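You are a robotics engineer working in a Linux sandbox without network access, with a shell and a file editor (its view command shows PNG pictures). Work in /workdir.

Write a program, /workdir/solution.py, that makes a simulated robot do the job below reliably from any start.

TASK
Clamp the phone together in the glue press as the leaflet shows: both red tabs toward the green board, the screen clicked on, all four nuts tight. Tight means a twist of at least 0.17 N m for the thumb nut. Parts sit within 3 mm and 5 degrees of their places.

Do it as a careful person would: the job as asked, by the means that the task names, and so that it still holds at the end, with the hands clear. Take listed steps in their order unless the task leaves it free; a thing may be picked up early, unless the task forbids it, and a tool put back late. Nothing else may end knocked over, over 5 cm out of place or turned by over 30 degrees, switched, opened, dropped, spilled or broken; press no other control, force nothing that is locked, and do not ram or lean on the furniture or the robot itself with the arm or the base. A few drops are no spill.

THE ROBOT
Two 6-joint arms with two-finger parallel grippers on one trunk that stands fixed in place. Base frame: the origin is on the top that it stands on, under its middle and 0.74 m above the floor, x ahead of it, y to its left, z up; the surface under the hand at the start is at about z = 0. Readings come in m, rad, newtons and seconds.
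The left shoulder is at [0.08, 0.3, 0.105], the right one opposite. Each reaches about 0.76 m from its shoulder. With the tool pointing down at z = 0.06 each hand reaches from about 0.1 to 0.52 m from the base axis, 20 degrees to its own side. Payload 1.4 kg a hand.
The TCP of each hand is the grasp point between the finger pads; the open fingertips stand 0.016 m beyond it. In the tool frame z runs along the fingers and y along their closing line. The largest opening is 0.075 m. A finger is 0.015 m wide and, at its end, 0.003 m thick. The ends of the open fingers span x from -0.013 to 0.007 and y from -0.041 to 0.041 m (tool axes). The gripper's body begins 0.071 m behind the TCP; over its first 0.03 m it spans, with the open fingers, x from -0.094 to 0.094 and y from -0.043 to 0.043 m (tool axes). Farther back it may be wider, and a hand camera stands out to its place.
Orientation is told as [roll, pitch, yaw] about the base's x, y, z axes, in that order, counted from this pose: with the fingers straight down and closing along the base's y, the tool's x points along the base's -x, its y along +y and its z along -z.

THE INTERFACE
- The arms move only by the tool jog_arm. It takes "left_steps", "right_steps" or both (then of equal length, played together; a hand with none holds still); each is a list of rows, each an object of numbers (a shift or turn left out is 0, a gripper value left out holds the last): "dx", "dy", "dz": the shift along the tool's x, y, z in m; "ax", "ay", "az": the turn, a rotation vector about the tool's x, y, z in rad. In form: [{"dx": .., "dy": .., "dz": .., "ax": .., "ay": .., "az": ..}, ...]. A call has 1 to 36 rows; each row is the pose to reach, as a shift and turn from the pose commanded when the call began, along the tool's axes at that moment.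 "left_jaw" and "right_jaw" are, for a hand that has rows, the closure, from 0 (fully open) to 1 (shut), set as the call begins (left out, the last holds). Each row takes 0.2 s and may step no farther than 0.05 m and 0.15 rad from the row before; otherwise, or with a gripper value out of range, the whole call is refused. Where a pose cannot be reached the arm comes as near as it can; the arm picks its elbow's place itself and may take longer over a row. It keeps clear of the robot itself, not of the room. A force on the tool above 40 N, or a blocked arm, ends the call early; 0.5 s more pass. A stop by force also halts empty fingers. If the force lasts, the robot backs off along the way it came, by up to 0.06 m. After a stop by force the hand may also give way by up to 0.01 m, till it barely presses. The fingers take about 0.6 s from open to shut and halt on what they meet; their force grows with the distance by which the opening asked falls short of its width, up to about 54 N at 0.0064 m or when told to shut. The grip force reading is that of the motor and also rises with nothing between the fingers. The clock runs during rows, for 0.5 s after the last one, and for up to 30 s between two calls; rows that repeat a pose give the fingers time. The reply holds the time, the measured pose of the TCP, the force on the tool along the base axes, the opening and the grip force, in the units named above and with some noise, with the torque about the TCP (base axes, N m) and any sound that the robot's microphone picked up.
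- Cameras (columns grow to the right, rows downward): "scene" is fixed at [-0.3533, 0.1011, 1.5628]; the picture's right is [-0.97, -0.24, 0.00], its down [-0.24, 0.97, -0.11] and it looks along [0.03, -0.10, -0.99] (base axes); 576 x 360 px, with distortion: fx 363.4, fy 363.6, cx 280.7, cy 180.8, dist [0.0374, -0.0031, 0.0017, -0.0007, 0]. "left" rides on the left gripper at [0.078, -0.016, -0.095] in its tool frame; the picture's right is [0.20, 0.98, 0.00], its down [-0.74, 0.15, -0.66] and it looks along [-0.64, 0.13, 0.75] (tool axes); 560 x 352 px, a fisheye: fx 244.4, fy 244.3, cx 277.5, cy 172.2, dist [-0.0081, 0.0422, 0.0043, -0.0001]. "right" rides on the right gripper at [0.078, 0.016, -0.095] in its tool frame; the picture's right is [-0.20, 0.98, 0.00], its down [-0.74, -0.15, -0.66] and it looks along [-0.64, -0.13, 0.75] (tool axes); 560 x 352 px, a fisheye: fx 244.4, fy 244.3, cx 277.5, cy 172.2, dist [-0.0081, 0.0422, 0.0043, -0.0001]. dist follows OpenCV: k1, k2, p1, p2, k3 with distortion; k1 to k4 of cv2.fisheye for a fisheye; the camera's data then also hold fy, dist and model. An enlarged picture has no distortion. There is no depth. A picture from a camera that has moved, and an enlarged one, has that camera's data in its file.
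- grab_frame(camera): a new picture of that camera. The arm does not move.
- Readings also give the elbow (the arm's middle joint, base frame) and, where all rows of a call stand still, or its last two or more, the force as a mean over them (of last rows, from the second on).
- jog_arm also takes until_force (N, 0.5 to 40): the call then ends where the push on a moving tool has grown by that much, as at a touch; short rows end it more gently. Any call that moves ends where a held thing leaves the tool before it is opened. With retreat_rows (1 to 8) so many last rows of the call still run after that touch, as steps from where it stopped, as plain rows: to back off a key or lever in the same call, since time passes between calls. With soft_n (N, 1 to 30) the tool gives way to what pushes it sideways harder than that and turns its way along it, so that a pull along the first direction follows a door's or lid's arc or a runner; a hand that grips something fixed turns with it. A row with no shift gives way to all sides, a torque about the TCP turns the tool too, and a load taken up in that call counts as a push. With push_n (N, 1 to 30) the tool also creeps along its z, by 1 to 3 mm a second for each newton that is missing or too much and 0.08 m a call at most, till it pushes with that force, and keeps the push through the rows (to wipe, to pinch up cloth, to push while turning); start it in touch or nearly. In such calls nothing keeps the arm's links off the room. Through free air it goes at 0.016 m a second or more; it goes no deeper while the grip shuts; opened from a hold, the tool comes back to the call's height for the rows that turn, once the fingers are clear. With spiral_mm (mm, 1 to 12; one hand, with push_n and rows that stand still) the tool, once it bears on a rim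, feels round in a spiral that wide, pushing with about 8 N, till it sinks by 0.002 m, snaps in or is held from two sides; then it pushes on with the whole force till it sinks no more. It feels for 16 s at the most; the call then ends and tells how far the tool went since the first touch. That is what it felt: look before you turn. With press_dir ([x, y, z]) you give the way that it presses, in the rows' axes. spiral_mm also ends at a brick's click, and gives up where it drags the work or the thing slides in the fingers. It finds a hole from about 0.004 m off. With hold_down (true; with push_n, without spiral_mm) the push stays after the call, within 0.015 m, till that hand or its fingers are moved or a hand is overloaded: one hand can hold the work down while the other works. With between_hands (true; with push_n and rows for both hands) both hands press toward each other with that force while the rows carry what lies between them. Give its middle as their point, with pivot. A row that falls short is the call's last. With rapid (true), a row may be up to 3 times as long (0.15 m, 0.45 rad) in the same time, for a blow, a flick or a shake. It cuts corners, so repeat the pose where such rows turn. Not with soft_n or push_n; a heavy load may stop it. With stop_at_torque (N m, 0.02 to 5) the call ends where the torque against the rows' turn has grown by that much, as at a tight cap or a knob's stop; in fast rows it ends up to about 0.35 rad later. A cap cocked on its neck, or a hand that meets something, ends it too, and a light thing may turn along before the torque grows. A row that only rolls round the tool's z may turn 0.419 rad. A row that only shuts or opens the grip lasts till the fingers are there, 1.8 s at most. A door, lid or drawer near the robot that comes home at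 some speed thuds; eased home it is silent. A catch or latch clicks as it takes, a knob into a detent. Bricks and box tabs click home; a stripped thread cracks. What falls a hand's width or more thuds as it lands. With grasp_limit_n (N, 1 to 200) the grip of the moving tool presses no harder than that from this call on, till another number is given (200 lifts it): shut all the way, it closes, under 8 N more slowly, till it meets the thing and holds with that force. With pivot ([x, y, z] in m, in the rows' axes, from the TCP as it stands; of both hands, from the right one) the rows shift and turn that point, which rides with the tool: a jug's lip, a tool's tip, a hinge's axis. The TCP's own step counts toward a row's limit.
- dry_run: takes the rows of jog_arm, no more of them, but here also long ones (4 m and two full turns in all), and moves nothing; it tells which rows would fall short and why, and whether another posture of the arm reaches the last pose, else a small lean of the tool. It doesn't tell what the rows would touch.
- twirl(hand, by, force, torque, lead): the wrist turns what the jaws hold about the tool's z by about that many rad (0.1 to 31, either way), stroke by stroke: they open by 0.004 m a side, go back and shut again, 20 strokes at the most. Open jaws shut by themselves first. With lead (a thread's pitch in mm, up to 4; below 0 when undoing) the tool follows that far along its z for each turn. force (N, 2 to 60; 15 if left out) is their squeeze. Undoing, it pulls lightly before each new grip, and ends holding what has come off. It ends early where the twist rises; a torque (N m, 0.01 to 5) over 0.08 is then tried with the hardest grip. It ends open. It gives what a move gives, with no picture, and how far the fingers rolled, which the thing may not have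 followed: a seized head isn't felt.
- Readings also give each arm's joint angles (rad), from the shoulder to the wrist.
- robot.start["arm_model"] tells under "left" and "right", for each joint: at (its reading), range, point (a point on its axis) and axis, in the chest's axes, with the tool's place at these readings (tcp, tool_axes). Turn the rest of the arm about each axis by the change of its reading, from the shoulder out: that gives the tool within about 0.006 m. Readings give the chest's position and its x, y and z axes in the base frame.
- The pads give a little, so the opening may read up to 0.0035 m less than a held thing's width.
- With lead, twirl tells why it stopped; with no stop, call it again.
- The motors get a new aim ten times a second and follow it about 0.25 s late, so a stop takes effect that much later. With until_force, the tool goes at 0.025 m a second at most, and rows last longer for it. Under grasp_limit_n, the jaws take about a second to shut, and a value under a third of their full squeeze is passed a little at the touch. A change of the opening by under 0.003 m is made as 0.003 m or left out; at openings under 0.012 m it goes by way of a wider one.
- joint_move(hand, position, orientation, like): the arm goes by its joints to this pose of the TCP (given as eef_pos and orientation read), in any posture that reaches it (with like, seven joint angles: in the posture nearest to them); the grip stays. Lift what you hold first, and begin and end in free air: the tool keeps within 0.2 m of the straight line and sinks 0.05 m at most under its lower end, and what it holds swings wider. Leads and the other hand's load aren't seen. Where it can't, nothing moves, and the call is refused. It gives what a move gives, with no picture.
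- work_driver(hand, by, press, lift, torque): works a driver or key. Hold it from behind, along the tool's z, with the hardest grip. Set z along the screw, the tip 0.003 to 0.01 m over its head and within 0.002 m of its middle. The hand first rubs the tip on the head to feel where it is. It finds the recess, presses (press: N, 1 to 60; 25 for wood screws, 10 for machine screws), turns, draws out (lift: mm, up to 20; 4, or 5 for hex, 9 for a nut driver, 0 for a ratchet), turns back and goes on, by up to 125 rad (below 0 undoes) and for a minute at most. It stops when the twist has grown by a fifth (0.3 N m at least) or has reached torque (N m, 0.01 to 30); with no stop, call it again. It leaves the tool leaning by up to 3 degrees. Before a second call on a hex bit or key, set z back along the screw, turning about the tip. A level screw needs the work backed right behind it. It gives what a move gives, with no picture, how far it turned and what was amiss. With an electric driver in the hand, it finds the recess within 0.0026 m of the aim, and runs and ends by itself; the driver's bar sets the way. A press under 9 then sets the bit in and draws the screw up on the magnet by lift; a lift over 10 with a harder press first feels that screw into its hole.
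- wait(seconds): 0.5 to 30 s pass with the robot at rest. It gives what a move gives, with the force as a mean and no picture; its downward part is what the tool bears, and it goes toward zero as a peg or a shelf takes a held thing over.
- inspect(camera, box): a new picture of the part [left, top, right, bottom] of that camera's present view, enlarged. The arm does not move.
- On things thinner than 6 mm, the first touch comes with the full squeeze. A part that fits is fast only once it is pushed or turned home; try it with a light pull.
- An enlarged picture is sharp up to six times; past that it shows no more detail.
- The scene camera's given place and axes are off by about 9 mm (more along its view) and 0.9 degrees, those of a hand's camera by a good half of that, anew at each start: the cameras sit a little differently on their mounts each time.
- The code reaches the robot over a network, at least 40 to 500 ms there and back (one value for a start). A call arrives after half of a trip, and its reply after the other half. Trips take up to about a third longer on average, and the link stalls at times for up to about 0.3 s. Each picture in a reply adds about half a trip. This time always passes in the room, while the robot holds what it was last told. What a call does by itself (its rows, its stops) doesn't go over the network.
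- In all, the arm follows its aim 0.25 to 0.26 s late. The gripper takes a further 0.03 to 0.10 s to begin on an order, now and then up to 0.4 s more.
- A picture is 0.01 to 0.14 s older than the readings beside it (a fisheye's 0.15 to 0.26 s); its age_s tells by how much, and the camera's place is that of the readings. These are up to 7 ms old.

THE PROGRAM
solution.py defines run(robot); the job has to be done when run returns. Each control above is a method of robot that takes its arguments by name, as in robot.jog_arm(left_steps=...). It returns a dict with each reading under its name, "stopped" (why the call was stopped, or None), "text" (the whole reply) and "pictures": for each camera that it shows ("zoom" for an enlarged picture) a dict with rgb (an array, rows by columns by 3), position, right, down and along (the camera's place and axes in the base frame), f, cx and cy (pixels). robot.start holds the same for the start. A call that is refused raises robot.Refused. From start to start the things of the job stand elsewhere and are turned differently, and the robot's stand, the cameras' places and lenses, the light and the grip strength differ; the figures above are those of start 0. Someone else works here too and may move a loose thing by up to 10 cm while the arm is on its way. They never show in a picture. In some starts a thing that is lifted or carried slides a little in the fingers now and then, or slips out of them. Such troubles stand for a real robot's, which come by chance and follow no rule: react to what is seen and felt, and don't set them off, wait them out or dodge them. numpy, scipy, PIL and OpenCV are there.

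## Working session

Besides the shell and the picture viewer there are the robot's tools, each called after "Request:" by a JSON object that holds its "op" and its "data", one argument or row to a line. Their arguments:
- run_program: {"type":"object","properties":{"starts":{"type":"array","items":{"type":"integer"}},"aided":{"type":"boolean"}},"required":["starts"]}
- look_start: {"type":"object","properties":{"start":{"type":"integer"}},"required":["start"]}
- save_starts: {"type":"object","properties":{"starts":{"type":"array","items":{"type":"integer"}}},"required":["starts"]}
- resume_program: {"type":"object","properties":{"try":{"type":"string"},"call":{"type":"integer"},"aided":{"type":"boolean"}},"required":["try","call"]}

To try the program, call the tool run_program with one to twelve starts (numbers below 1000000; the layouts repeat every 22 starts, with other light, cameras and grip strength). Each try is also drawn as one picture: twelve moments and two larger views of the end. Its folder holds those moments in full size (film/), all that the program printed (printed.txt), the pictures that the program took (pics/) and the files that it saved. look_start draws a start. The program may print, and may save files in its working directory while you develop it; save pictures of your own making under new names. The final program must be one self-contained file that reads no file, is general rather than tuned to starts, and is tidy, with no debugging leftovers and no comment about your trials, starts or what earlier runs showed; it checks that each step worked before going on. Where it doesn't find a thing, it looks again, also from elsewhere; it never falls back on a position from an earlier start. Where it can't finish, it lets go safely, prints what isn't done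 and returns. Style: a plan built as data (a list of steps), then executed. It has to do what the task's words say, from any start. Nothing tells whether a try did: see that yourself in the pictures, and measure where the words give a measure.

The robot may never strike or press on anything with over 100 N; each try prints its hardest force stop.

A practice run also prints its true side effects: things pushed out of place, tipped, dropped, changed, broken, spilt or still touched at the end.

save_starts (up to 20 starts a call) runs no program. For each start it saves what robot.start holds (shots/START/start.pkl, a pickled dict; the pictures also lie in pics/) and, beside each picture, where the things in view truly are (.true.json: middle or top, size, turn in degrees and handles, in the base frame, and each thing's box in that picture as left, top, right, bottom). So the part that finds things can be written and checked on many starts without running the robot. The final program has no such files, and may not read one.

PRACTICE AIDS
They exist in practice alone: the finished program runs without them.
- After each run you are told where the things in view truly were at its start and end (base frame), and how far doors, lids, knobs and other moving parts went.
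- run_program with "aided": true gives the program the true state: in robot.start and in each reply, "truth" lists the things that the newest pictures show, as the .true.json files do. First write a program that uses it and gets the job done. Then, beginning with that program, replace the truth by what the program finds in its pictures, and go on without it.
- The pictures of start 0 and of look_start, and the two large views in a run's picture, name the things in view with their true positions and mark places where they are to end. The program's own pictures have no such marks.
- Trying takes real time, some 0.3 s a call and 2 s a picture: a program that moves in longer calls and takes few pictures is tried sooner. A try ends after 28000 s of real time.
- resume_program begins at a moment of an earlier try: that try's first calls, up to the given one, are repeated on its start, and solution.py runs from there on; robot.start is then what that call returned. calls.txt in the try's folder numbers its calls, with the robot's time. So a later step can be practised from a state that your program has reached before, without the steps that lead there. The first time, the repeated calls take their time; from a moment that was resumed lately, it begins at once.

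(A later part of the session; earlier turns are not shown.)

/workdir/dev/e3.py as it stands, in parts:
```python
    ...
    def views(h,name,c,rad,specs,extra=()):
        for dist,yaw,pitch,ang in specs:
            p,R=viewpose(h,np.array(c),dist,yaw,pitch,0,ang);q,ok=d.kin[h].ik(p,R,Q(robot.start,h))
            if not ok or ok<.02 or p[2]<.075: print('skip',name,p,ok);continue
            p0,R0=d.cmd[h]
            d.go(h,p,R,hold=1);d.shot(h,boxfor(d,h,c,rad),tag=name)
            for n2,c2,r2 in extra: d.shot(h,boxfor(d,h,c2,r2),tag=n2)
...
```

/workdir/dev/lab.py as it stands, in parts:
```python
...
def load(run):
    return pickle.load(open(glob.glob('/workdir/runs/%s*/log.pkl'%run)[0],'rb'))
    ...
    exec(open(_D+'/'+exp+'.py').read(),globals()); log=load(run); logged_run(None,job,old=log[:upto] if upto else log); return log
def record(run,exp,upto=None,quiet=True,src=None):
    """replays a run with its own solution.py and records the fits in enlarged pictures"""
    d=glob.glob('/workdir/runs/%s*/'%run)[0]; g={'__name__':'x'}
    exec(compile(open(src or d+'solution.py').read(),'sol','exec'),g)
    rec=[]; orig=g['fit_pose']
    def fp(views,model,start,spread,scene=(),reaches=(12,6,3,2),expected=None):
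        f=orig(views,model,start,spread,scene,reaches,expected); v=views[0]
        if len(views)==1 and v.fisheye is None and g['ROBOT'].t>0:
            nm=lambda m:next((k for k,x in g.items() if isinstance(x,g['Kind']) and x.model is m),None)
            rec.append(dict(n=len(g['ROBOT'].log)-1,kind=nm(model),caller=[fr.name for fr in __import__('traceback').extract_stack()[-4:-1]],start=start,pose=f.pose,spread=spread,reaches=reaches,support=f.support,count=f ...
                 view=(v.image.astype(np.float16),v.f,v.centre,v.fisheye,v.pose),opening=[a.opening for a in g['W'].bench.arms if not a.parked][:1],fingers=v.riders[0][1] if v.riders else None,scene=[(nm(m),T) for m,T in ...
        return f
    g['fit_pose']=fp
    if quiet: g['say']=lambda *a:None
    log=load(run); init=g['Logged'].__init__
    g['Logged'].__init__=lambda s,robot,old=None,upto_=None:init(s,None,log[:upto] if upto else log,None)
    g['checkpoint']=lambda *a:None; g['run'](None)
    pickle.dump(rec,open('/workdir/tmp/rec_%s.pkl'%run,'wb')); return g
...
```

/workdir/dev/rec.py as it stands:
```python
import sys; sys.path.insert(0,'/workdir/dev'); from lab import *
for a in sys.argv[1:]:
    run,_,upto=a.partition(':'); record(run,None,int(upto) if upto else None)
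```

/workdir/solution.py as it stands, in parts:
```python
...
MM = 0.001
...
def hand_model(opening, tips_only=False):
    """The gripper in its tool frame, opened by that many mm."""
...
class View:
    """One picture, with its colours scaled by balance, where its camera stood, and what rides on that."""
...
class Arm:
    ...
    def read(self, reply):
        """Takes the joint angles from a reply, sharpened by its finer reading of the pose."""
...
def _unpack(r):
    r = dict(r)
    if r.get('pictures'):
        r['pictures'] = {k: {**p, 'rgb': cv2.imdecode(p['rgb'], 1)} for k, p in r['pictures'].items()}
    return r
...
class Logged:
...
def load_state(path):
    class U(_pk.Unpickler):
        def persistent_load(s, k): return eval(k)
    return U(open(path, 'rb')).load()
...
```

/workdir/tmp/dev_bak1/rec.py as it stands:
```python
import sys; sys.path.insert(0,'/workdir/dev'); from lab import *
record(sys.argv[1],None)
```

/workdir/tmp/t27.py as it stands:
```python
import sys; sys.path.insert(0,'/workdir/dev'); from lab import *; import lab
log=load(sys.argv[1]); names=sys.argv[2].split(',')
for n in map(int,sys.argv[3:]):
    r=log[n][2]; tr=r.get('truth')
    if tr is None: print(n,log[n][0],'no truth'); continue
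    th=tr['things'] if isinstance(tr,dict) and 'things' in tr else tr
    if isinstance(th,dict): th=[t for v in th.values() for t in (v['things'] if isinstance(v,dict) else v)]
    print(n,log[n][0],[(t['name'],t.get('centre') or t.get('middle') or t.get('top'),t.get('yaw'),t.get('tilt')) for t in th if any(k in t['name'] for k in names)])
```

```bash
cd /workdir && rm tmp/rec_020* tmp/rec_01*; df -h /workdir | tail -1; du -sh runs; sed -n '53,172p' runs/020_start15/printed.txt | cut -c1-170; python tmp/t27.py 020_start15 body,battery,screen 153 176 199 282 286
```

```text
/dev/vda        252G  2.9G   79G   4% /
1.4G	runs
[#53 t=147 r=190] ===== put end stop 2 on its pins cpu 54
[#53 t=147 r=192] plan left battery relay to [270. -30.   0.   0.   0.   0.] cost 1.34 hold [ 0.   0.  16.8  0.   0.   0. ] open 0.0501
[#55 t=152 r=197] things GONE []
[#57 t=158 r=203]   close 0.89 138 [ 1.7  -0.09 -2.46  0.49  0.   -0.36] at [278.24 202.82   8.2   -0.05   1.29  16.59] f 930
[#59 t=162 r=206]   down [ 0.86 -0.74 -1.    0.08 -0.3  -0.14] [2.5, 0.6, 9.2]
[#60 t=164 r=208]   grip 0.0357 23.5 [-3.21  0.    0.6   0.   -0.91  0.  ]
[#65 t=175 r=218] plan left end stop direct cost 1.64 hold [ 13.51  -0.    24.47  43.55  -0.   174.67] open 0.0339
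[#68 t=181 r=225] things GONE []
[#70 t=186 r=230]   close 0.96 181 [-2.09  2.99 -0.68  0.19 -0.04  0.39] at [480.4  -18.24   0.37  -0.83   0.44 100.84] f 917
[#72 t=191 r=233]   down [ 0.04  0.12  0.44 -0.18 -0.26  0.01] [-0.4, 0.3, 1.0]
[#73 t=193 r=235]   grip 0.0193 41.0 [-1.2   0.   -0.97  0.   -0.06  0.  ]
[#77 t=199 r=245]   press 0.9 713 [-0.98  0.82 -1.22  0.4   0.19  0.16] f 446
[#77 t=199 r=246]   load 0 0.9 103 [ 0.54  0.35 -0.28 -0.08 -0.    0.14]
[#77 t=199 r=246]   off [ 2.24  0.11  1.42  0.13 -0.48  0.82]
[#80 t=212 r=258]   settled [-0.46  0.48 -0.73 -0.04  0.08  0.01]
[#81 t=214 r=260]   lowered 6.1 [-0.79  1.42 -1.57  0.26  0.17  0.15] [-0.5, 0.3, -0.2]
[#82 t=216 r=261]   lowered 0.0 [-0.63 -0.18 -0.36  0.09  0.09 -0.11] [-0.8, 1.4, 3.0]
[#88 t=223 r=268]   press 0.92 828 [ 0.26  0.32 -0.16  0.19  0.09 -0.03] f 388
[#88 t=223 r=269]   seat end stop 0.97 180 [-0.35 -0.28 -0.06 -0.13  0.08  0.11]
[#88 t=223 r=269] ===== lay the phone body between the stops cpu 66
[#88 t=223 r=302] plan left phone body relay to [120.  30.   0.   0.   0.  45.] cost 1.52 hold [  2.5   -0.    17.79  14.12  -0.   179.46] open 0.0726
[#90 t=257 r=320] things GONE []
[#92 t=289 r=372]   close 1.0 544 [-0.91  0.7   0.18  0.42  0.49  0.16] at [ 201.94  382.2    11.48   -0.13    1.13 -107.9 ] f 538
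[#94 t=293 r=375]   down [-0.04 -0.43  0.56  0.21 -0.03 -0.18] [0.3, 0.3, 0.5]
[#95 t=295 r=376]   grip 0.058 22.1 [ 0.08  0.   -0.93 -0.   -0.26  0.  ]
[#101 t=313 r=395] plan left phone body direct cost 1.21 hold [-6.   0.  17.2  0.   0.   0. ] open 0.0726
[#104 t=324 r=405] things GONE []
[#106 t=331 r=413]   close 0.99 541 [ 0.27  0.42 -0.62  0.66  0.34  0.46] at [122.02  31.47   0.92  -0.06   0.57  44.98] f 554
[#108 t=335 r=415]   down [-0.32  0.23  0.75 -0.11  0.12  0.02] [0.7, 0.7, 1.3]
[#109 t=337 r=417]   grip 0.058 21.8 [-0.41  0.   -0.85  0.   -0.02  0.  ]
[#113 t=347 r=429]   press 0.89 412 [-0.92 -1.01 -0.21 -0.45  0.16 -0.33] f 589
[#113 t=347 r=431]   load 0 0.95 480 [1.32 0.06 0.14 0.08 0.05 0.19]
[#113 t=347 r=431]   off [ 0.07 -2.23  0.64 -0.52 -0.04 -0.51]
[#116 t=361 r=443]   settled [ 1.54 -0.54  0.63 -0.18  0.01  0.06]
[#117 t=363 r=445]   lowered 14.0 [-0.6   0.26 -1.08  0.06  0.02 -0.24] [-0.1, 0.5, 0.5]
[#118 t=366 r=447]   lowered 0.3 [-0.99  0.37 -0.98  0.08  0.16 -0.  ] [0.9, -1.9, 7.3]
[#124 t=372 r=454]   press 0.89 718 [-0.61 -0.68 -0.35 -0.25  0.14 -0.15] f 491
[#124 t=372 r=456]   seat phone body 1.0 471 [-0.5   0.25  0.02 -0.15 -0.   -0.2 ]
[#124 t=372 r=456] ===== lay the battery in, its tab toward the board cpu 141
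[#124 t=372 r=457] plan left battery direct cost 0.83 hold [ 0.   0.  16.8  0.   0.   0. ] open 0.0501
[#127 t=381 r=464] things GONE []
[#129 t=386 r=470]   close 0.91 164 [ 2.24 -0.38  0.77  0.59  2.88  0.35] at [268.71 -30.18  -1.7    0.33   2.2    1.1 ] f 930
[#132 t=391 r=473]   down [-0.02  0.83 -2.08  0.12 -0.3  -0.12] [2.2, -1.7, 3.8]
[#133 t=393 r=475]   grip 0.0352 21.2 [-0.38  0.    2.07  0.    0.12  0.  ]
[#137 t=400 r=484]   press 0.91 456 [-0.12  0.4  -0.58 -0.11  0.11  0.1 ] f 551
[#137 t=400 r=485]   load 0 1.0 40 [ 1.3   0.27 -0.74 -0.06 -0.52 -0.3 ]
[#137 t=400 r=485]   off [ 1.31 -1.29  0.44  0.32  0.07 -0.58]
[#140 t=412 r=495]   settled [-0.75  0.5   0.32  0.01 -0.2  -0.03]
[#141 t=414 r=497]   lowered 0.5 [-0.36  0.71 -0.63  0.15  0.06  0.1 ] [0.1, -0.5, 3.5]
[#142 t=416 r=498]   lowered 0.0 [-0.15  0.71 -0.19  0.11  0.06  0.06] [0.1, 0.4, 2.8]
[#148 t=422 r=505]   press 0.89 726 [ 0.05 -0.31 -0.09 -0.25 -0.   -0.04] f 514
[#148 t=422 r=506]   seat battery 1.0 40 [ 0.14  1.55 -2.09  0.92 -0.05 -0.18]
[#151 t=426 r=511]   press 0.92 699 [ 0.66  0.52 -0.04 -0.08  0.05  0.08] f 508
[#151 t=426 r=511]   seat battery 0.79 71 [ 6.98  2.73  1.97  5.88 -6.08  3.59]
[#154 t=431 r=518]   press 0.86 821 [ 0.53 -0.98  0.54 -0.32 -0.05 -0.13] f 501
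[#154 t=431 r=518]   seat battery 1.0 40 [-0.25  1.55 -1.96  0.96  0.06 -0.09]
[#154 t=431 r=518] ===== lay the screen on, its tab toward the board cpu 150
[#154 t=431 r=521] plan left screen direct cost 2.87 hold [ -17.94    0.     15.26   28.16   -0.   -177.8 ] open 0.07210000000000001
[#157 t=447 r=531] things GONE []
[#159 t=456 r=542]   close 0.98 257 [ 1.43 -0.51  1.17 -0.28 -0.88 -0.32] at [ 294.56  349.86   11.51    0.31    0.34 -108.16] f 505
[#161 t=461 r=544]   down [-0.1   0.59  0.55 -0.04 -0.1  -0.17] [0.1, 0.5, 1.5]
[#162 t=463 r=547]   grip 0.0575 16.5 [ 0.06  0.   -0.57  0.   -0.27  0.  ]
[#166 t=469 r=557]   press 0.92 408 [-0.65  1.45  0.4   0.01  0.42  0.04] f 574
[#166 t=469 r=558]   load 2 0.96 214 [ 0.6   0.11  0.07 -0.07  0.26 -0.03]
[#166 t=469 r=558]   off [ 0.72  1.81  2.81 -0.45  0.39  0.51]
[#169 t=482 r=573]   settled [ 0.01 -0.58 -0.86 -0.12 -0.21  0.09]
[#170 t=484 r=575]   lowered 6.0 [-0.22 -0.42 -0.34 -0.04 -0.03 -0.14] [-0.1, 0.2, 0.5]
[#171 t=486 r=579]   lowered 0.3 [-0.15  0.81  1.17  0.05 -0.16  0.05] [0.5, -2.1, 7.3]
[#177 t=492 r=585]   press 0.9 702 [-1.41  0.51  0.28  0.04  0.37 -0.15] f 506
[#177 t=492 r=587]   seat screen 0.99 218 [-0.17  0.77  0.46  1.38 -0.25 -0.04]
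[#177 t=492 r=587] ===== click the screen on cpu 159
[#181 t=504 r=596]   push 12 {} [0.5, -2.0, 13.6]
[#183 t=509 r=601]   push 22 {} [-0.9, -5.2, 21.6]
[#185 t=513 r=607]   push 26 {} [-1.3, -4.9, 26.1]
[#187 t=518 r=613]   push 30 {} [-2.8, -6.5, 30.0]
Trouble: the screen has not clicked on.
[#189 t=520 r=616] TROUBLE
[#193 t=524 r=623] things GONE []
[#197 t=531 r=630]   press 0.88 668 [ 0.06 -0.42 -0.02 -0.21  0.08 -0.03] f 503
[#197 t=531 r=630]   seat screen 0.96 211 [ 0.71  0.68  0.23  1.31 -0.08 -0.24]
[#201 t=541 r=642]   push 12 {} [-0.9, -1.3, 12.3]
[#203 t=546 r=648]   push 22 {} [-0.2, -4.0, 23.1]
[#205 t=550 r=656]   push 26 {} [-0.9, -4.1, 26.4]
[#207 t=554 r=662]   push 30 {} [-2.7, -4.9, 30.5]
Trouble: the screen has not clicked on.
[#209 t=557 r=666] TROUBLE
[#213 t=561 r=672] things GONE []
[#217 t=567 r=679]   press 0.9 703 [-0.28 -0.74 -0.2  -0.24  0.01  0.02] f 500
[#217 t=567 r=680]   seat screen 0.99 216 [ 1.13  0.76  0.35  1.21  0.11 -0.29]
[#221 t=578 r=690]   push 12 {} [-1.7, -0.7, 12.4]
[#223 t=582 r=695]   push 22 {} [-0.4, -3.8, 22.6]
[#225 t=587 r=701]   push 26 {} [-1.9, -5.1, 25.8]
[#227 t=591 r=706]   push 30 {} [-1.7, -6.1, 30.1]
Trouble: the screen has not clicked on.
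[#229 t=594 r=709] TROUBLE
[#233 t=598 r=717] things GONE []
[#237 t=605 r=724]   press 0.9 700 [ 0.67  0.12 -0.14 -0.15 -0.05  0.14] f 494
[#237 t=605 r=725]   seat screen 0.98 214 [ 1.39  0.57  0.02  1.23 -0.28 -0.26]
[#240 t=614 r=733]   push 12 {} [-1.2, -1.0, 12.2]
[#242 t=619 r=741]   push 22 {} [-1.4, -3.2, 22.0]
[#244 t=623 r=748]   push 26 {} [-1.6, -3.2, 26.3]
[#246 t=627 r=753]   push 30 {} [-1.4, -5.8, 29.8]
Trouble: the screen has not clicked on.
[#248 t=630 r=757] TROUBLE
[#252 t=634 r=762] things GONE []
[#256 t=639 r=768]   press 0.88 693 [ 0.03 -0.45 -0.16 -0.13 -0.02 -0.08] f 497
[#256 t=639 r=769]   seat screen 0.98 212 [ 1.41  0.51  0.07  1.36 -0.12 -0.23]
[#259 t=648 r=778]   push 12 {} [-1.2, -0.9, 13.6]
[#261 t=653 r=784]   push 22 {} [-0.8, -3.5, 22.6]
[#263 t=657 r=790]   push 26 {} [-1.6, -3.5, 25.7]
[#265 t=662 r=795]   push 30 {} [-1.7, -6.2, 30.5]
Trouble: the screen has not clicked on.
[#267 t=664 r=799] TROUBLE
[#271 t=668 r=804] things GONE []
[#275 t=673 r=810]   press 0.9 692 [ 0.3  -0.15 -0.08 -0.16  0.03  0.09] f 496
[#275 t=673 r=811]   seat screen 0.99 214 [ 1.43  0.51  0.05  1.3  -0.04 -0.21]
[#279 t=684 r=820]   push 12 {} [-1.0, -0.4, 12.6]
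#281 jog_arm heard: snap snap
[#281 t=688 r=825]   push 22 {} [-0.8, -3.4, 23.1]
[#283 t=691 r=828] ===== lay the pad on the screen cpu 180
153 grab_frame [('open phone body', [0.265, 0.11, 0.023], -90.0, 0), ('slim battery', [0.264, 0.124, 0.026], -90.0, 4), ('replacement screen', [0.293, 0.349, 0.013], -107.0, 0)]
176 grab_frame [('open phone body', [0.265, 0.111, 0.023], -90.0, 0), ('slim battery', [0.264, 0.124, 0.026], -91.0, 4), ('replacement screen', [0.264, 0.111, 0.03], -90.0, 1)]
199 jog_arm [('open phone body', [0.265, 0.111, 0.023], -90.0, 0), ('slim battery', [0.265, 0.124, 0.026], -91.0, 3), ('replacement screen', [0.265, 0.111, 0.03], -90.0, 1)]
282 joint_move [('open phone body', [0.266, 0.111, 0.023], -90.0, 0), ('slim battery', [0.266, 0.122, 0.024], -90.0, 0), ('replacement screen', [0.266, 0.111, 0.028], -90.0, 0)]
286 jog_arm [('open phone body', [0.266, 0.111, 0.023], -90.0, 0), ('slim battery', [0.266, 0.122, 0.024], -90.0, 0), ('replacement screen', [0.266, 0.111, 0.028], -90.0, 0)]
```

```bash
cd /workdir && python - <<'EOF'
s=open('dev/lab.py').read()
s=s[:s.index('def record(run')]+'''def record(run,upto=None):
    """replays a run with its own solution.py and records the close fits"""
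    d=glob.glob('/workdir/runs/%s*/'%run)[0]; g={'__name__':'x'}
    exec(compile(open(d+'solution.py').read(),'sol','exec'),g)
    rec=[]; orig=g['fit_closely']; vinit=g['View'].__init__
    def vi(s,picture,pose,balance=1.0,riders=()): vinit(s,picture,pose,balance,riders); s.n=len(g['ROBOT'].log)-1; s.balance=balance
    g['View'].__init__=vi
    def fp(views,model,start,spread,scene,far=4*MM):
        f=orig(views,model,start,spread,scene,far); v=views[0]
        nm=lambda m:next((k for k,x in g.items() if isinstance(x,g['Kind']) and x.model is m),None)
        arm=next(a for a in g['W'].bench.arms if not a.parked)
        rec.append(dict(n=v.n,kind=nm(model),who=[fr.name for fr in __import__('traceback').extract_stack() if fr.name in('take','sight_load','seated','sight_nut')][-1],start=start,pose=f.pose,spread=spread,far=far,support=f.support,count=f.count,weight=f.weight,
             cam=v.pose,balance=v.balance,opening=arm.opening,fingers=arm.fingers,scene=[(nm(m),T) for m,T in scene]))
        return f
    g['fit_closely']=fp; g['say']=lambda *a:None
    log=load(run); init=g['Logged'].__init__
    g['Logged'].__init__=lambda s,robot,old=None,upto_=None:init(s,None,log[:upto] if upto else log,None)
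    g['checkpoint']=lambda *a:None; g['run'](None)
    for r in rec: r['reply']=log[r['n']][2]
    pickle.dump(rec,open('/workdir/tmp/rec_%s.pkl'%run,'wb')); return g
def recs(run,kind=None):
    out={}
    for r in pickle.load(open('/workdir/tmp/rec_%s.pkl'%run,'rb')):
        if r['kind'] is None or kind and r['kind']!=kind or (r['n'],r['kind']) in out: continue
        r['v']=View(list(_unpack(r['reply'])['pictures'].values())[0],r['cam'],r['balance'],[(hand_model(round(r['opening']*1e3)),r['fingers'])]); r['run']=run
        r['K']=globals()[r['kind']]; r['sc']=[(globals()[k].model,T) for k,T in r['scene'] if k]; out[r['n'],r['kind']]=r
    return list(out.values())
def state(run,n):
    global ROBOT
    ROBOT=Logged(None,load(run),None)
    return load_state(glob.glob('/workdir/runs/%s*/'%run)[0]+'ck_%03d.pkl'%n)
'''
open('dev/lab.py','w').write(s)
EOF
sed -i 's/record(run,None,/record(run,/' dev/rec.py
(python dev/rec.py 020_start19:216 020_start2:124 > tmp/o1.txt 2>&1 &); python dev/rec.py 020_start8:213 020_start15:178 > tmp/o2.txt 2>&1; sleep 5; tail -n 3 tmp/o1.txt | cut -c1-200;  tail -n 3 tmp/o2.txt | cut -c1-200; ls -la tmp/rec_020*
```

```text
end of log
#116 jog_arm the left tool went since the first touch: [-0.0002, 0.0021, -0.0016] 
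end of log
#45 jog_arm stopped in row 8 (left hand): the held thing left the tool 
Trouble: the end stop is not in the fingers.
end of log
-rw-r--r-- 1 agent agent 8583437 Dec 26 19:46 tmp/rec_020_start15.pkl
-rw-r--r-- 1 agent agent 7987560 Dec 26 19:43 tmp/rec_020_start19.pkl
-rw-r--r-- 1 agent agent 4735882 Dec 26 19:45 tmp/rec_020_start2.pkl
-rw-r--r-- 1 agent agent 5969267 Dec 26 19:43 tmp/rec_020_start8.pkl
```

```bash
cd /workdir; ls; ls dev tmp runs; wc -l dev/*.py; cat dev/build.sh; cat dev/full.py; cat dev/wrap.py
```

```text
dev
pics
runs
shots
solution.py
start0
tmp
dev:
base.py
build.sh
e1.py
e10.py
e11.py
e12.py
e13.py
e14.py
e15.py
e2.py
e3.py
e4.py
e5.py
e6.py
e7.py
e8.py
e9.py
ed.py
full.py
lab.py
p0_geom.py
p1_model.py
p2_parts.py
p3_vision.py
p4_arm.py
p5_bench.py
p6_grasp.py
p7_work.py
rec.py
wrap.py

runs:
002_start1
003_start0
004_start0
005_start0
006_start0
007_start22
008_start12
008_start19
008_start7
008_start9
009_start12
010_start0
010_start12
011_start0
012_start0
013_start0
014_start0
015_start0
017_start0
018_start0
019_start0
020_start15
020_start19
020_start2
020_start8

tmp:
a.png
b.png
base1.py
base2.py
base_poses.pkl
base_poses2.pkl
bp.py
cal1.py
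cal2.py
cal3.py
det0.py
dev_bak1
dump.py
fing.py
fing2.py
fing3.py
hard.pkl
m_left0.png
m_left1.png
m_right0.png
m_right1.png
m_scene0.png
m_scene1.png
mkck.py
mont.py
o1.py
o1.txt
o2.py
o2.txt
p7_old.py
parts1.py
parts2.pkl
parts2.py
plot.py
probe_feat.pkl
probe_rows.pkl
reach.py
rec_020_start15.pkl
rec_020_start19.pkl
rec_020_start2.pkl
rec_020_start8.pkl
steps.py
sv12.pkl
sv9.pkl
t1.py
t10.pkl
t10.py
t11.py
t12.py
t13.py
t14.py
t15.py
t16.py
t17.py
t18.py
t19.py
t2.py
t20.py
t21.py
t22.py
t23.py
t24.py
t25.py
t26.py
t27.py
t28.py
t29.py
t3.py
t4.py
t5.py
t6.py
t7.py
t8.py
t9.py
tile.py
    66 dev/base.py
    23 dev/e1.py
     9 dev/e10.py
    29 dev/e11.py
    32 dev/e12.py
    47 dev/e13.py
    40 dev/e14.py
    34 dev/e15.py
    22 dev/e2.py
    32 dev/e3.py
    24 dev/e4.py
    24 dev/e5.py
    20 dev/e6.py
     7 dev/e7.py
    28 dev/e8.py
    29 dev/e9.py
     2 dev/ed.py
    12 dev/full.py
   112 dev/lab.py
   115 dev/p0_geom.py
   129 dev/p1_model.py
   127 dev/p2_parts.py
   346 dev/p3_vision.py
   280 dev/p4_arm.py
   342 dev/p5_bench.py
   166 dev/p6_grasp.py
   531 dev/p7_work.py
     3 dev/rec.py
    80 dev/wrap.py
  2711 total
#!/bin/sh
cd /workdir; cat dev/p[0-9]*.py dev/wrap.py "$@" > solution.py; python -c "import ast;ast.parse(open('solution.py').read())"
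def job(robot, state=None):
    global W
    worker, plan = state or (Worker(robot), make_plan()); W = worker
    while plan:
        name, method, *arguments = plan[0]
        say('=====', name, 'cpu %.0f' % _tm.process_time())
        if not attempt(robot, getattr(Worker, method.__name__), worker, *arguments, tries=6, mend=worker.recover):
            break
        plan.pop(0); checkpoint((worker, plan)); ROBOT.save() if ROBOT.real else None
    attempt(robot, worker.withdraw, tries=2, mend=worker.recover)
    say("Not done: " + "; ".join(step[0] for step in plan[:2]) if plan else "DONE", 'cpu %.0f' % _tm.process_time())
def run(robot): logged_run(robot, job)

# ================= development wrapper (not part of the solution)
import pickle as _pk, time as _tm, os as _os, zlib as _zl, traceback as _tb
np.set_printoptions(precision=4, suppress=True, linewidth=170)
def _pack(r):
    r = dict(r)
    if r.get('pictures'):
        r['pictures'] = {k: {**p, 'rgb': cv2.imencode('.png', p['rgb'])[1]} for k, p in r['pictures'].items()}
    return r
def _unpack(r):
    r = dict(r)
    if r.get('pictures'):
        r['pictures'] = {k: {**p, 'rgb': cv2.imdecode(p['rgb'], 1)} for k, p in r['pictures'].items()}
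    return r
class EndOfLog(BaseException): pass
class Logged:
    def __init__(s, robot, old=None, upto=None):
        s.real, s.old, s.upto, s.log, s.t0 = robot, old, upto, [], _tm.time()
        s.start = _unpack(old[0][2]) if old else robot.start
        s.Refused = getattr(robot, 'Refused', ValueError)
        s.log.append(('start', {}, _pack(s.start), 0)); s.t = 0; s.last = s.start
    def __getattr__(s, name):
        def call(**kw):
            n = len(s.log)
            if s.old and n < len(s.old) and (s.upto is None or n <= s.upto):
                if s.old[n][0] != name: print('REPLAY DIVERGES at', n, name, s.old[n][0]); raise EndOfLog()
                s.log.append(s.old[n]); r = s.old[n][2]
                if isinstance(r, str): raise s.Refused(r)
                r = _unpack(r)
            elif s.real is None: raise EndOfLog()
            else:
                try: r = getattr(s.real, name)(**kw)
                except s.Refused as e:
                    s.log.append((name, kw, str(e), _tm.time() - s.t0)); print('#%d REFUSED' % n, e); raise
                s.log.append((name, kw, _pack(r), _tm.time() - s.t0))
            s.t = r.get('t', s.t)
            if 't' in r: s.last = r
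            odd = [l for l in r.get('text', '').split('\n') if l and not l.startswith(('t:', 'left_', 'right_', 'chest', 'left joints', 'right joints'))]
            if (odd or r.get('stopped')) and name not in ('inspect', 'grab_frame'): print('#%d' % n, name, ' | '.join(odd)[:260].replace('; the commanded pose', '\t').split('\t')[0], r.get('heard') or '')
            return r
        return call
    def save(s): _pk.dump(s.log, open('log.pkl', 'wb'))
def say(*a):
    print('[#%d t=%.0f r=%.0f]' % (len(ROBOT.log) - 1, ROBOT.t, _tm.time() - ROBOT.t0), *a)
def mm(step): return (np.asarray(step) * [1e3, 1e3, 1e3, 57.3, 57.3, 57.3]).round(2)
def logged_run(robot, job, old=None, upto=None):
    global ROBOT
    ROBOT = Logged(robot, old, upto)
    try: job(ROBOT)
    except EndOfLog: print('end of log')
    except Exception: _tb.print_exc(file=__import__('sys').stdout)
    finally:
        say('end')
        if robot is not None: ROBOT.save()
import io as _io
def _names(): return {id(v): k for k, v in globals().items() if isinstance(v, (Kind, Model, Logged)) or isinstance(v, type) and v.__module__ == Kind.__module__ and k == v.__name__ and k[0] != '_' and not hasattr(__import__('builtins'), k)}
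def dump_state(state, path):
    names = _names()
    class P(_pk.Pickler):
        def persistent_id(s, o): return 'Worker.' + o.__name__ if type(o).__name__ == 'function' else names.get(id(o))
    with open(path, 'wb') as f: P(f).dump(state)
def load_state(path):
    class U(_pk.Unpickler):
        def persistent_load(s, k): return eval(k)
    return U(open(path, 'rb')).load()
def checkpoint(state):
    dump_state(state, 'ck_%03d.pkl' % (len(ROBOT.log) - 1))
def resumed_run(robot, job, run, n):
    """job(robot, state) from the checkpoint after call n of an earlier try"""
    global ROBOT
    import glob
    d = glob.glob('/workdir/runs/%s*/' % run)[0]; old = _pk.load(open(d + 'log.pkl', 'rb'))
    ROBOT = Logged(robot, old, n if robot is not None else None); ROBOT.log = old[:n + 1]
    ROBOT.last = next(_unpack(e[2]) for e in ROBOT.log[::-1] if not isinstance(e[2], str) and 't' in e[2]); ROBOT.t = ROBOT.last['t']
    try: job(ROBOT, load_state(d + 'ck_%03d.pkl' % n))
    except EndOfLog: print('end of log')
    except Exception: _tb.print_exc(file=__import__('sys').stdout)
    finally:
        say('end')
        if robot is not None: ROBOT.save()
```

```bash
cd /workdir; cat dev/p0_geom.py dev/p1_model.py dev/p2_parts.py
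```

```text
"""Assemble the phone in the glue press, step by step as the leaflet shows.

Every part has a small solid model whose edges are fitted to the pictures. The press is the
reference: each picture of it also refines a model of the errors in that arm's readings.
Poses are 4 x 4 matrices in the robot's base frame; lengths are in m unless they are marked mm.
"""
import contextlib
import functools
import itertools
import random
import re

import cv2
import numpy as np
from scipy.spatial import ConvexHull
from scipy.spatial.transform import Rotation

MM = 0.001
HANDS = ("left", "right")
DOWN = np.diag([-1.0, 1.0, -1.0])


class Trouble(Exception):
    """Something did not work as planned."""


# ---------------------------------------------------------------- poses

def rotation(vector):
    return cv2.Rodrigues(np.asarray(vector, float))[0]


def rotation_vector(matrix):
    return cv2.Rodrigues(np.ascontiguousarray(matrix[:3, :3]))[0].ravel()


def nearest_rotation(matrix):
    left, _, right = np.linalg.svd(matrix)
    return left @ right


def frame(position=(0, 0, 0), axes=None):
    pose = np.eye(4)
    pose[:3, 3] = position
    if axes is not None:
        pose[:3, :3] = axes
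    return pose


def flat(x=0.0, y=0.0, z=0.0, yaw=0.0):
    return frame((x, y, z), rotation((0, 0, yaw)))


def inverse(pose):
    return frame(-pose[:3, :3].T @ pose[:3, 3], pose[:3, :3].T)


def carry(pose, points):
    return np.asarray(points) @ pose[:3, :3].T + pose[:3, 3]


def nudged(pose, step):
    """The pose shifted, and turned about its own origin, along the outer axes."""
    return frame(pose[:3, 3] + step[:3], rotation(step[3:]) @ pose[:3, :3])


def gap(pose, origin):
    """The step that nudges origin onto pose."""
    return np.r_[pose[:3, 3] - origin[:3, 3], rotation_vector(pose[:3, :3] @ origin[:3, :3].T)]


def moving_with(point, pose):
    """The matrix that turns a nudge of the pose into the nudge of a point that rides on it."""
    return np.block([[np.eye(3), np.cross(point - pose[:3, 3], np.eye(3))], [np.zeros((3, 3)), np.eye(3)]])


def raised(pose, height):
    return flat(z=height) @ pose


def yaw_of(pose):
    return np.arctan2(pose[1, 0], pose[0, 0])


def spun(pose, point, angle):
    """The pose turned about the upright through the point."""
    return flat(*point, angle) @ frame(-point) @ pose


def levelled(pose):
    return flat(*pose[:3, 3], yaw_of(pose))


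def wrapped(angle, turn=2 * np.pi):
    return (angle + turn / 2) % turn - turn / 2


def tilt_of(pose):
    return np.arccos(np.clip(abs(pose[2, 2]), 0, 1))


def norm(vector):
    return np.linalg.norm(vector, axis=-1)


def off_line(points, start, end):
    """How far the points are from the line that runs from start to end."""
    share = np.clip((points - start) @ (end - start) / norm(end - start) ** 2, 0, 1)
    return norm(points - start - share[:, None] * (end - start))


def unit(vector):
    return vector / np.maximum(norm(vector), 1e-12)[..., None]


# ---------------------------------------------------------------- solid models

class Solid:
    """A convex piece, given by its corners in mm.

    edges tells which of its edges pictures show well: "outline", "upper" (the outline without
    its foot), "top" (the rim of its upper face) or "none". A solid that is not opaque is only a
    mark on another one.
    """

    def __init__(self, corners, colour, edges="outline", opaque=True):
        self.corners = np.array(corners, float) * MM
        self.colour, self.edges, self.opaque = colour, edges, opaque
        self.hull = ConvexHull(self.corners)
        self.planes = np.unique(self.hull.equations.round(7), axis=0)

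    def edge_list(self):
        """Each edge as its two ends and the normals of the two faces that meet there."""
        normals = self.hull.equations[:, :3]
        for face, corners in enumerate(self.hull.simplices):
            for k, other in enumerate(self.hull.neighbors[face]):
                first, second = normals[face], normals[other]
                if self.edges == "top":
                    wanted = first[2] > 0.9999 >= second[2]
                else:
                    wanted = self.edges != "none" and face < other and first @ second < 0.99999
                    wanted &= self.edges == "outline" or min(first[2], second[2]) > -0.9
                if wanted:
                    yield *self.corners[np.delete(corners, k)], first, second


class Model:
    """Solids joined to one rigid thing, with points sampled along their edges."""

    def __init__(self, solids, spacing=2.0):
        self.solids = solids
        opaque = [s for s in solids if s.opaque]
        self.planes = np.vstack([s.planes for s in opaque])
        self.first_plane = np.cumsum([0] + [len(s.planes) for s in opaque[:-1]])
        self.solid_colours = np.array([s.colour for s in opaque])
        self.corners = np.vstack([s.corners for s in opaque])
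        self.low, self.high = self.corners.min(0), self.corners.max(0)
        self.middle = (self.low + self.high) / 2
        self.radius = norm(self.corners - self.middle).max()
        rows, colours = [], []
        for index, solid in enumerate(solids):
            for a, b, first, second in solid.edge_list():
                length = norm(b - a)
                count = max(1, int(length / MM / spacing)) if length > 0.25 * spacing * MM else 0
                inward = [np.cross(n, b - a) / length for n in (first, second)]
                inward = [d * -np.sign(d @ n) for d, n in zip(inward, (second, first))]
                for share in (np.arange(count) + 0.5) / max(count, 1):
                    rows.append(np.r_[a + share * (b - a), (b - a) / length, first, second,
                                      inward[0], inward[1], solid.edges == "top", index])
                    colours.append(solid.colour)
        rows = np.array(rows).reshape(-1, 20)
        self.points, self.tangents = rows[:, 0:3], rows[:, 3:6]
        self.normals, self.inward = (rows[:, 6:9], rows[:, 9:12]), (rows[:, 12:15], rows[:, 15:18])
        self.rim, self.owner, self.colours = rows[:, 18] > 0, rows[:, 19].astype(int), np.array(colours)
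        shell = np.vstack([self.corners, self.points])
        self.shell = shell[np.unique(np.round(shell / (3 * MM)), axis=0, return_index=True)[1]]

    def cast(self, eye, rays):
        """For rays from eye (own frame): the way to the first hit in ray lengths, and its colour."""
        slope = (rays @ self.planes[:, :3].T).astype(np.float32)
        slope[slope == 0] = 1e-12
        way = -(self.planes[:, :3] @ eye + self.planes[:, 3]).astype(np.float32) / slope
        enter = np.maximum.reduceat(np.where(slope < 0, way, -np.inf), self.first_plane, axis=1)
        leave = np.minimum.reduceat(np.where(slope > 0, way, np.inf), self.first_plane, axis=1)
        enter[(enter > leave) | (enter <= 0)] = np.inf
        return enter.min(1), self.solid_colours[enter.argmin(1)]

    def distance(self, points):
        """At least how far each point (own frame) is from the solids; below zero inside."""
        outside = points @ self.planes[:, :3].T + self.planes[:, 3]
        return np.maximum.reduceat(outside, self.first_plane, axis=1).min(1)


def clearance(first, first_pose, second, second_pose):
    """About how far two models are apart, up to 0.08 m; below zero where they overlap."""
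    least = 0.08
    between = inverse(second_pose) @ first_pose
    for model, other, pose in ((first, second, between), (second, first, inverse(between))):
        points = carry(pose, model.shell)
        points = points[np.all((points > other.low - least) & (points < other.high + least), axis=1)]
        least = other.distance(points).min(initial=least)
    return least


def rectangle(length, width, x=0.0, y=0.0, round_by=0.0):
    centres = [(x + sx * (length / 2 - round_by), y + sy * (width / 2 - round_by))
               for sx, sy in ((1, 1), (-1, 1), (-1, -1), (1, -1))]
    if not round_by:
        return np.array(centres)
    return np.array([np.add(c, round_by * np.array([np.cos(a), np.sin(a)]))
                     for k, c in enumerate(centres) for a in (k + np.linspace(0, 1, 6)) * np.pi / 2])


def octagon(length, width, cut):
    return np.vstack([rectangle(length, width - 2 * cut), rectangle(length - 2 * cut, width)])


def circle(diameter, x=0.0, y=0.0, sides=16):
    angles = np.arange(sides) * 2 * np.pi / sides
    radius = diameter / (1 + np.cos(np.pi / sides))
    return np.c_[x + radius * np.cos(angles), y + radius * np.sin(angles)]


def layers(*outlines):
    """Corners from (outline, height) pairs."""
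    return np.vstack([np.c_[outline, np.full(len(outline), z)] for outline, z in outlines])


def prism(outline, bottom, top, colour, edges="outline"):
    return Solid(layers((outline, bottom), (outline, top)), colour, edges)


def slab(length, width, bottom, top, round_by, colour, edges="outline"):
    """A box whose upper and upright edges are rounded."""
    turns = np.array([0, 0.4, 0.7, 1]) * np.pi / 2
    insets, drops = round_by * (1 - np.cos(turns)), round_by * (1 - np.sin(turns))
    rings = [(octagon(length - 2 * i, width - 2 * i, 0.6 * round_by), top - d) for i, d in zip(insets, drops)]
    return Solid(layers((rings[0][0], bottom), *rings), colour, edges)


def mark(outline, height, colour):
    return Solid(layers((outline, height), (outline, height + 0.02)), colour, "top", opaque=False)


# ---------------------------------------------------------------- the things of the job

SIGNS = tuple(itertools.product((1, -1), repeat=2))
STUD_X, STUD_Y, PIN_X, PIN_Y = 36.0, 47.05, 72.8, 22.0
PHONE_LENGTH, TIP = 124.0, 16.0


def peg(width, tip_width, x, y, bottom, neck, top, colour="steel", edges="upper"):
    shaft, tip = circle(width, x, y), circle(tip_width, x, y)
    return Solid(layers((shaft, bottom), (shaft, neck), (tip, top)), colour, edges)


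def press_solids():
    yield slab(200, 125, 0, 12, 2.7, "blue", "upper")
    yield slab(92, 42.1, 12, 19.9, 1.2, "black")
    for sx, sy in SIGNS:
        yield mark(circle(9, 90 * sx, 53.1 * sy), 12.05, "steel")
        yield peg(4.6, 2.8, PIN_X * sx, PIN_Y * sy, 12, 19.1, 22.1)
        yield peg(5.5, 4.1, STUD_X * sx, STUD_Y * sy, 12, 58.35, 59.05)


def stop_solids():
    wall = [(-9.7, 0), (-9.7, 26), (8.3, 26), (10.2, 22), (10.2, 0)]
    ear = [(37.85, 0), (37.85, 26), (31.9, 26), (30, 22), (30, 0)]
    yield Solid([(x, y, z) for x in (-37.85, 37.85) for y, z in wall], "orange")
    for side in (1, -1):
        yield Solid([(side * x, y, z) for y in (10.2, 22.1) for x, z in ear], "orange")
        yield mark(circle(5.6, side * PIN_Y, 0), 26, "hole")


def body_solids():
    yield prism(rectangle(PHONE_LENGTH, 58.6, round_by=8.15), 0, 1.3, "black", "none")
    for side in (1, -1):
        yield prism(rectangle(108, 2.2, y=28.2 * side), 0, 6.5, "steel", "none")
        yield prism(rectangle(2.2, 43, x=60.9 * side), 0, 6.5, "steel", "none")
    yield mark(rectangle(PHONE_LENGTH, 58.6, round_by=8.15), 6.5, "rim")
    yield mark(rectangle(119.6, 54.2, round_by=5.9), 6.5, "inside")
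    yield mark(rectangle(33.5, 50.6, 39.05), 3.5, "green")


def battery_solids():
    yield prism(rectangle(65, 36), 0, 4.5, "black")
    yield mark(rectangle(13, 18.4, 26.1), 4.5, "red")


def screen_solids():
    yield prism(rectangle(PHONE_LENGTH, 58.1, round_by=7.6), 0, 1.9, "black")
    yield mark(rectangle(14.4, 18.35, 47), 2.1, "red")


def plate_solids():
    yield prism(rectangle(123, 58.1), 0, 6, "steel", "none")
    yield mark(rectangle(123, 58.1), 6, "grey")
    yield prism(circle(11.7), 6, 14.4, "black", "upper")
    yield peg(17.7, 15.7, 0, 0, 14.4, 25.4, 26.4, "black", "outline")


def bar_solids():
    yield prism(rectangle(120, 17.8), 0, 10.1, "red")
    for side in (1, -1):
        yield mark(circle(7.3, side * STUD_Y, 0), 10.1, "hole")


def nut_solids():
    yield prism(circle(14), 0, 3.6, "steel", "none")
    yield prism(circle(23.6, sides=24), 3.6, 14, "brass")
    yield mark(circle(6.6), 14, "hole")


class Kind:
    """A sort of thing. Lengths are in mm, and the fingers close along the thing's own y.

    colours are those that it is found by; the first shows as a patch of about that area around
    spot. symmetry tells how often it fits in a full turn (0: round). The fingers squeeze it
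    with that many newtons where it has that width, with their tips at that height over its foot.
    """

    def __init__(self, name, solids, colours, spot, area, symmetry, width=0.0, tips=0.0, squeeze=0.0,
                 round_grip=False, spacing=1.5):
        self.name, self.model = name, Model(list(solids), spacing)
        self.colours, self.spot, self.area = colours, np.array(spot) * MM, area * MM ** 2
        self.symmetry, self.round_grip = symmetry, round_grip
        self.width, self.tips, self.squeeze = width * MM, tips * MM, squeeze
        self.patch = np.vstack([solid.corners for solid in self.model.solids if solid.colour == colours[0]])
        self.length = self.model.high[0] - self.model.low[0]

    def span(self, grip):
        """How wide it is between the fingers in this grip. It is taken by its ends only to be moved aside."""
        return self.width if self.round_grip or abs(grip[1, 1]) > 0.7 else self.length


PRESS = Kind("glue press", press_solids(), ("blue",), (0, 0, 12), 21000, 2, spacing=2.0)
LEAFLET = Kind("leaflet", [Solid(layers((rectangle(420, 193), 0), (rectangle(420, 2, y=39), 265)), "grey")],
               ("grey",), (0, 0, 130), 80000, 2, spacing=6.0)
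STOP = Kind("end stop", stop_solids(), ("orange",), (0, 2, 20), 2200, 1, 19.9, 8, 45)
BODY = Kind("phone body", body_solids(), ("green", "inside"), (39, 0, 3.5), 1100, 1, 58.6, 1.2, 25)
BATTERY = Kind("battery", battery_solids(), ("red", "black"), (26.1, 0, 4.5), 240, 1, 36.1, 0.8, 25)
SCREEN = Kind("screen", screen_solids(), ("red", "black"), (47, 0, 2), 260, 1, 58.1, -1.5, 20)
PAD = Kind("pad", [slab(122, 56.9, 0, 7.8, 1.5, "green")], ("green",), (0, 0, 7), 7000, 2, 56.9, 1.5, 15)
PLATE = Kind("pressure plate", plate_solids(), ("black", "grey"), (0, 0, 20), 330, 2, 17.7, 11, 45, True)
BAR = Kind("clamp bar", bar_solids(), ("red",), (0, 0, 8), 2400, 2, 17.8, 1.2, 50)
NUT = Kind("thumb nut", nut_solids(), ("brass",), (0, 0, 11), 500, 0, 23.6, 3.5, 30, True, spacing=1.0)
STOCK = {STOP: 2, BODY: 1, BATTERY: 1, SCREEN: 1, PAD: 1, PLATE: 1, BAR: 2, NUT: 4}


def finger_section(height, front, back, inner, outer, opening, side):
    return [(x, side * (opening / 2 + y), TIP - height) for x in (front, back) for y in (inner, outer)]


@functools.lru_cache(maxsize=None)
def hand_model(opening, tips_only=False):
    """The gripper in its tool frame, opened by that many mm."""
    sections = [(0, 5.5, -4.3, 0.1, 2.2), (1, 6, -5.5, -0.2, 2.6), (21, 6.4, -23.3, 0.05, 5.9),
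                (42, 8, -39, 1, 13), (62, 10, -66, 3, 23), (76, 12, -96, 3, 26)]
    solids = []
    for side in (1, -1):
        rings = [finger_section(*section, opening, side) for section in sections]
        solids.append(Solid(rings[0] + rings[1] + rings[2], "black", "upper"))
        if not tips_only:
            solids += [Solid(lower + upper, "black") for lower, upper in zip(rings[2:], rings[3:])]
    if tips_only:
        return Model(solids, 0.7)
    solids += [prism(rectangle(110, 124, -41), -100, -60, "black"), prism(rectangle(34, 64, 80), -116, -90, "black"),
               prism(circle(76, -44, sides=8), -150, -100, "black"), prism(circle(140, -44, sides=8), -280, -150, "black")]
    return Model(solids, 3.0)
```

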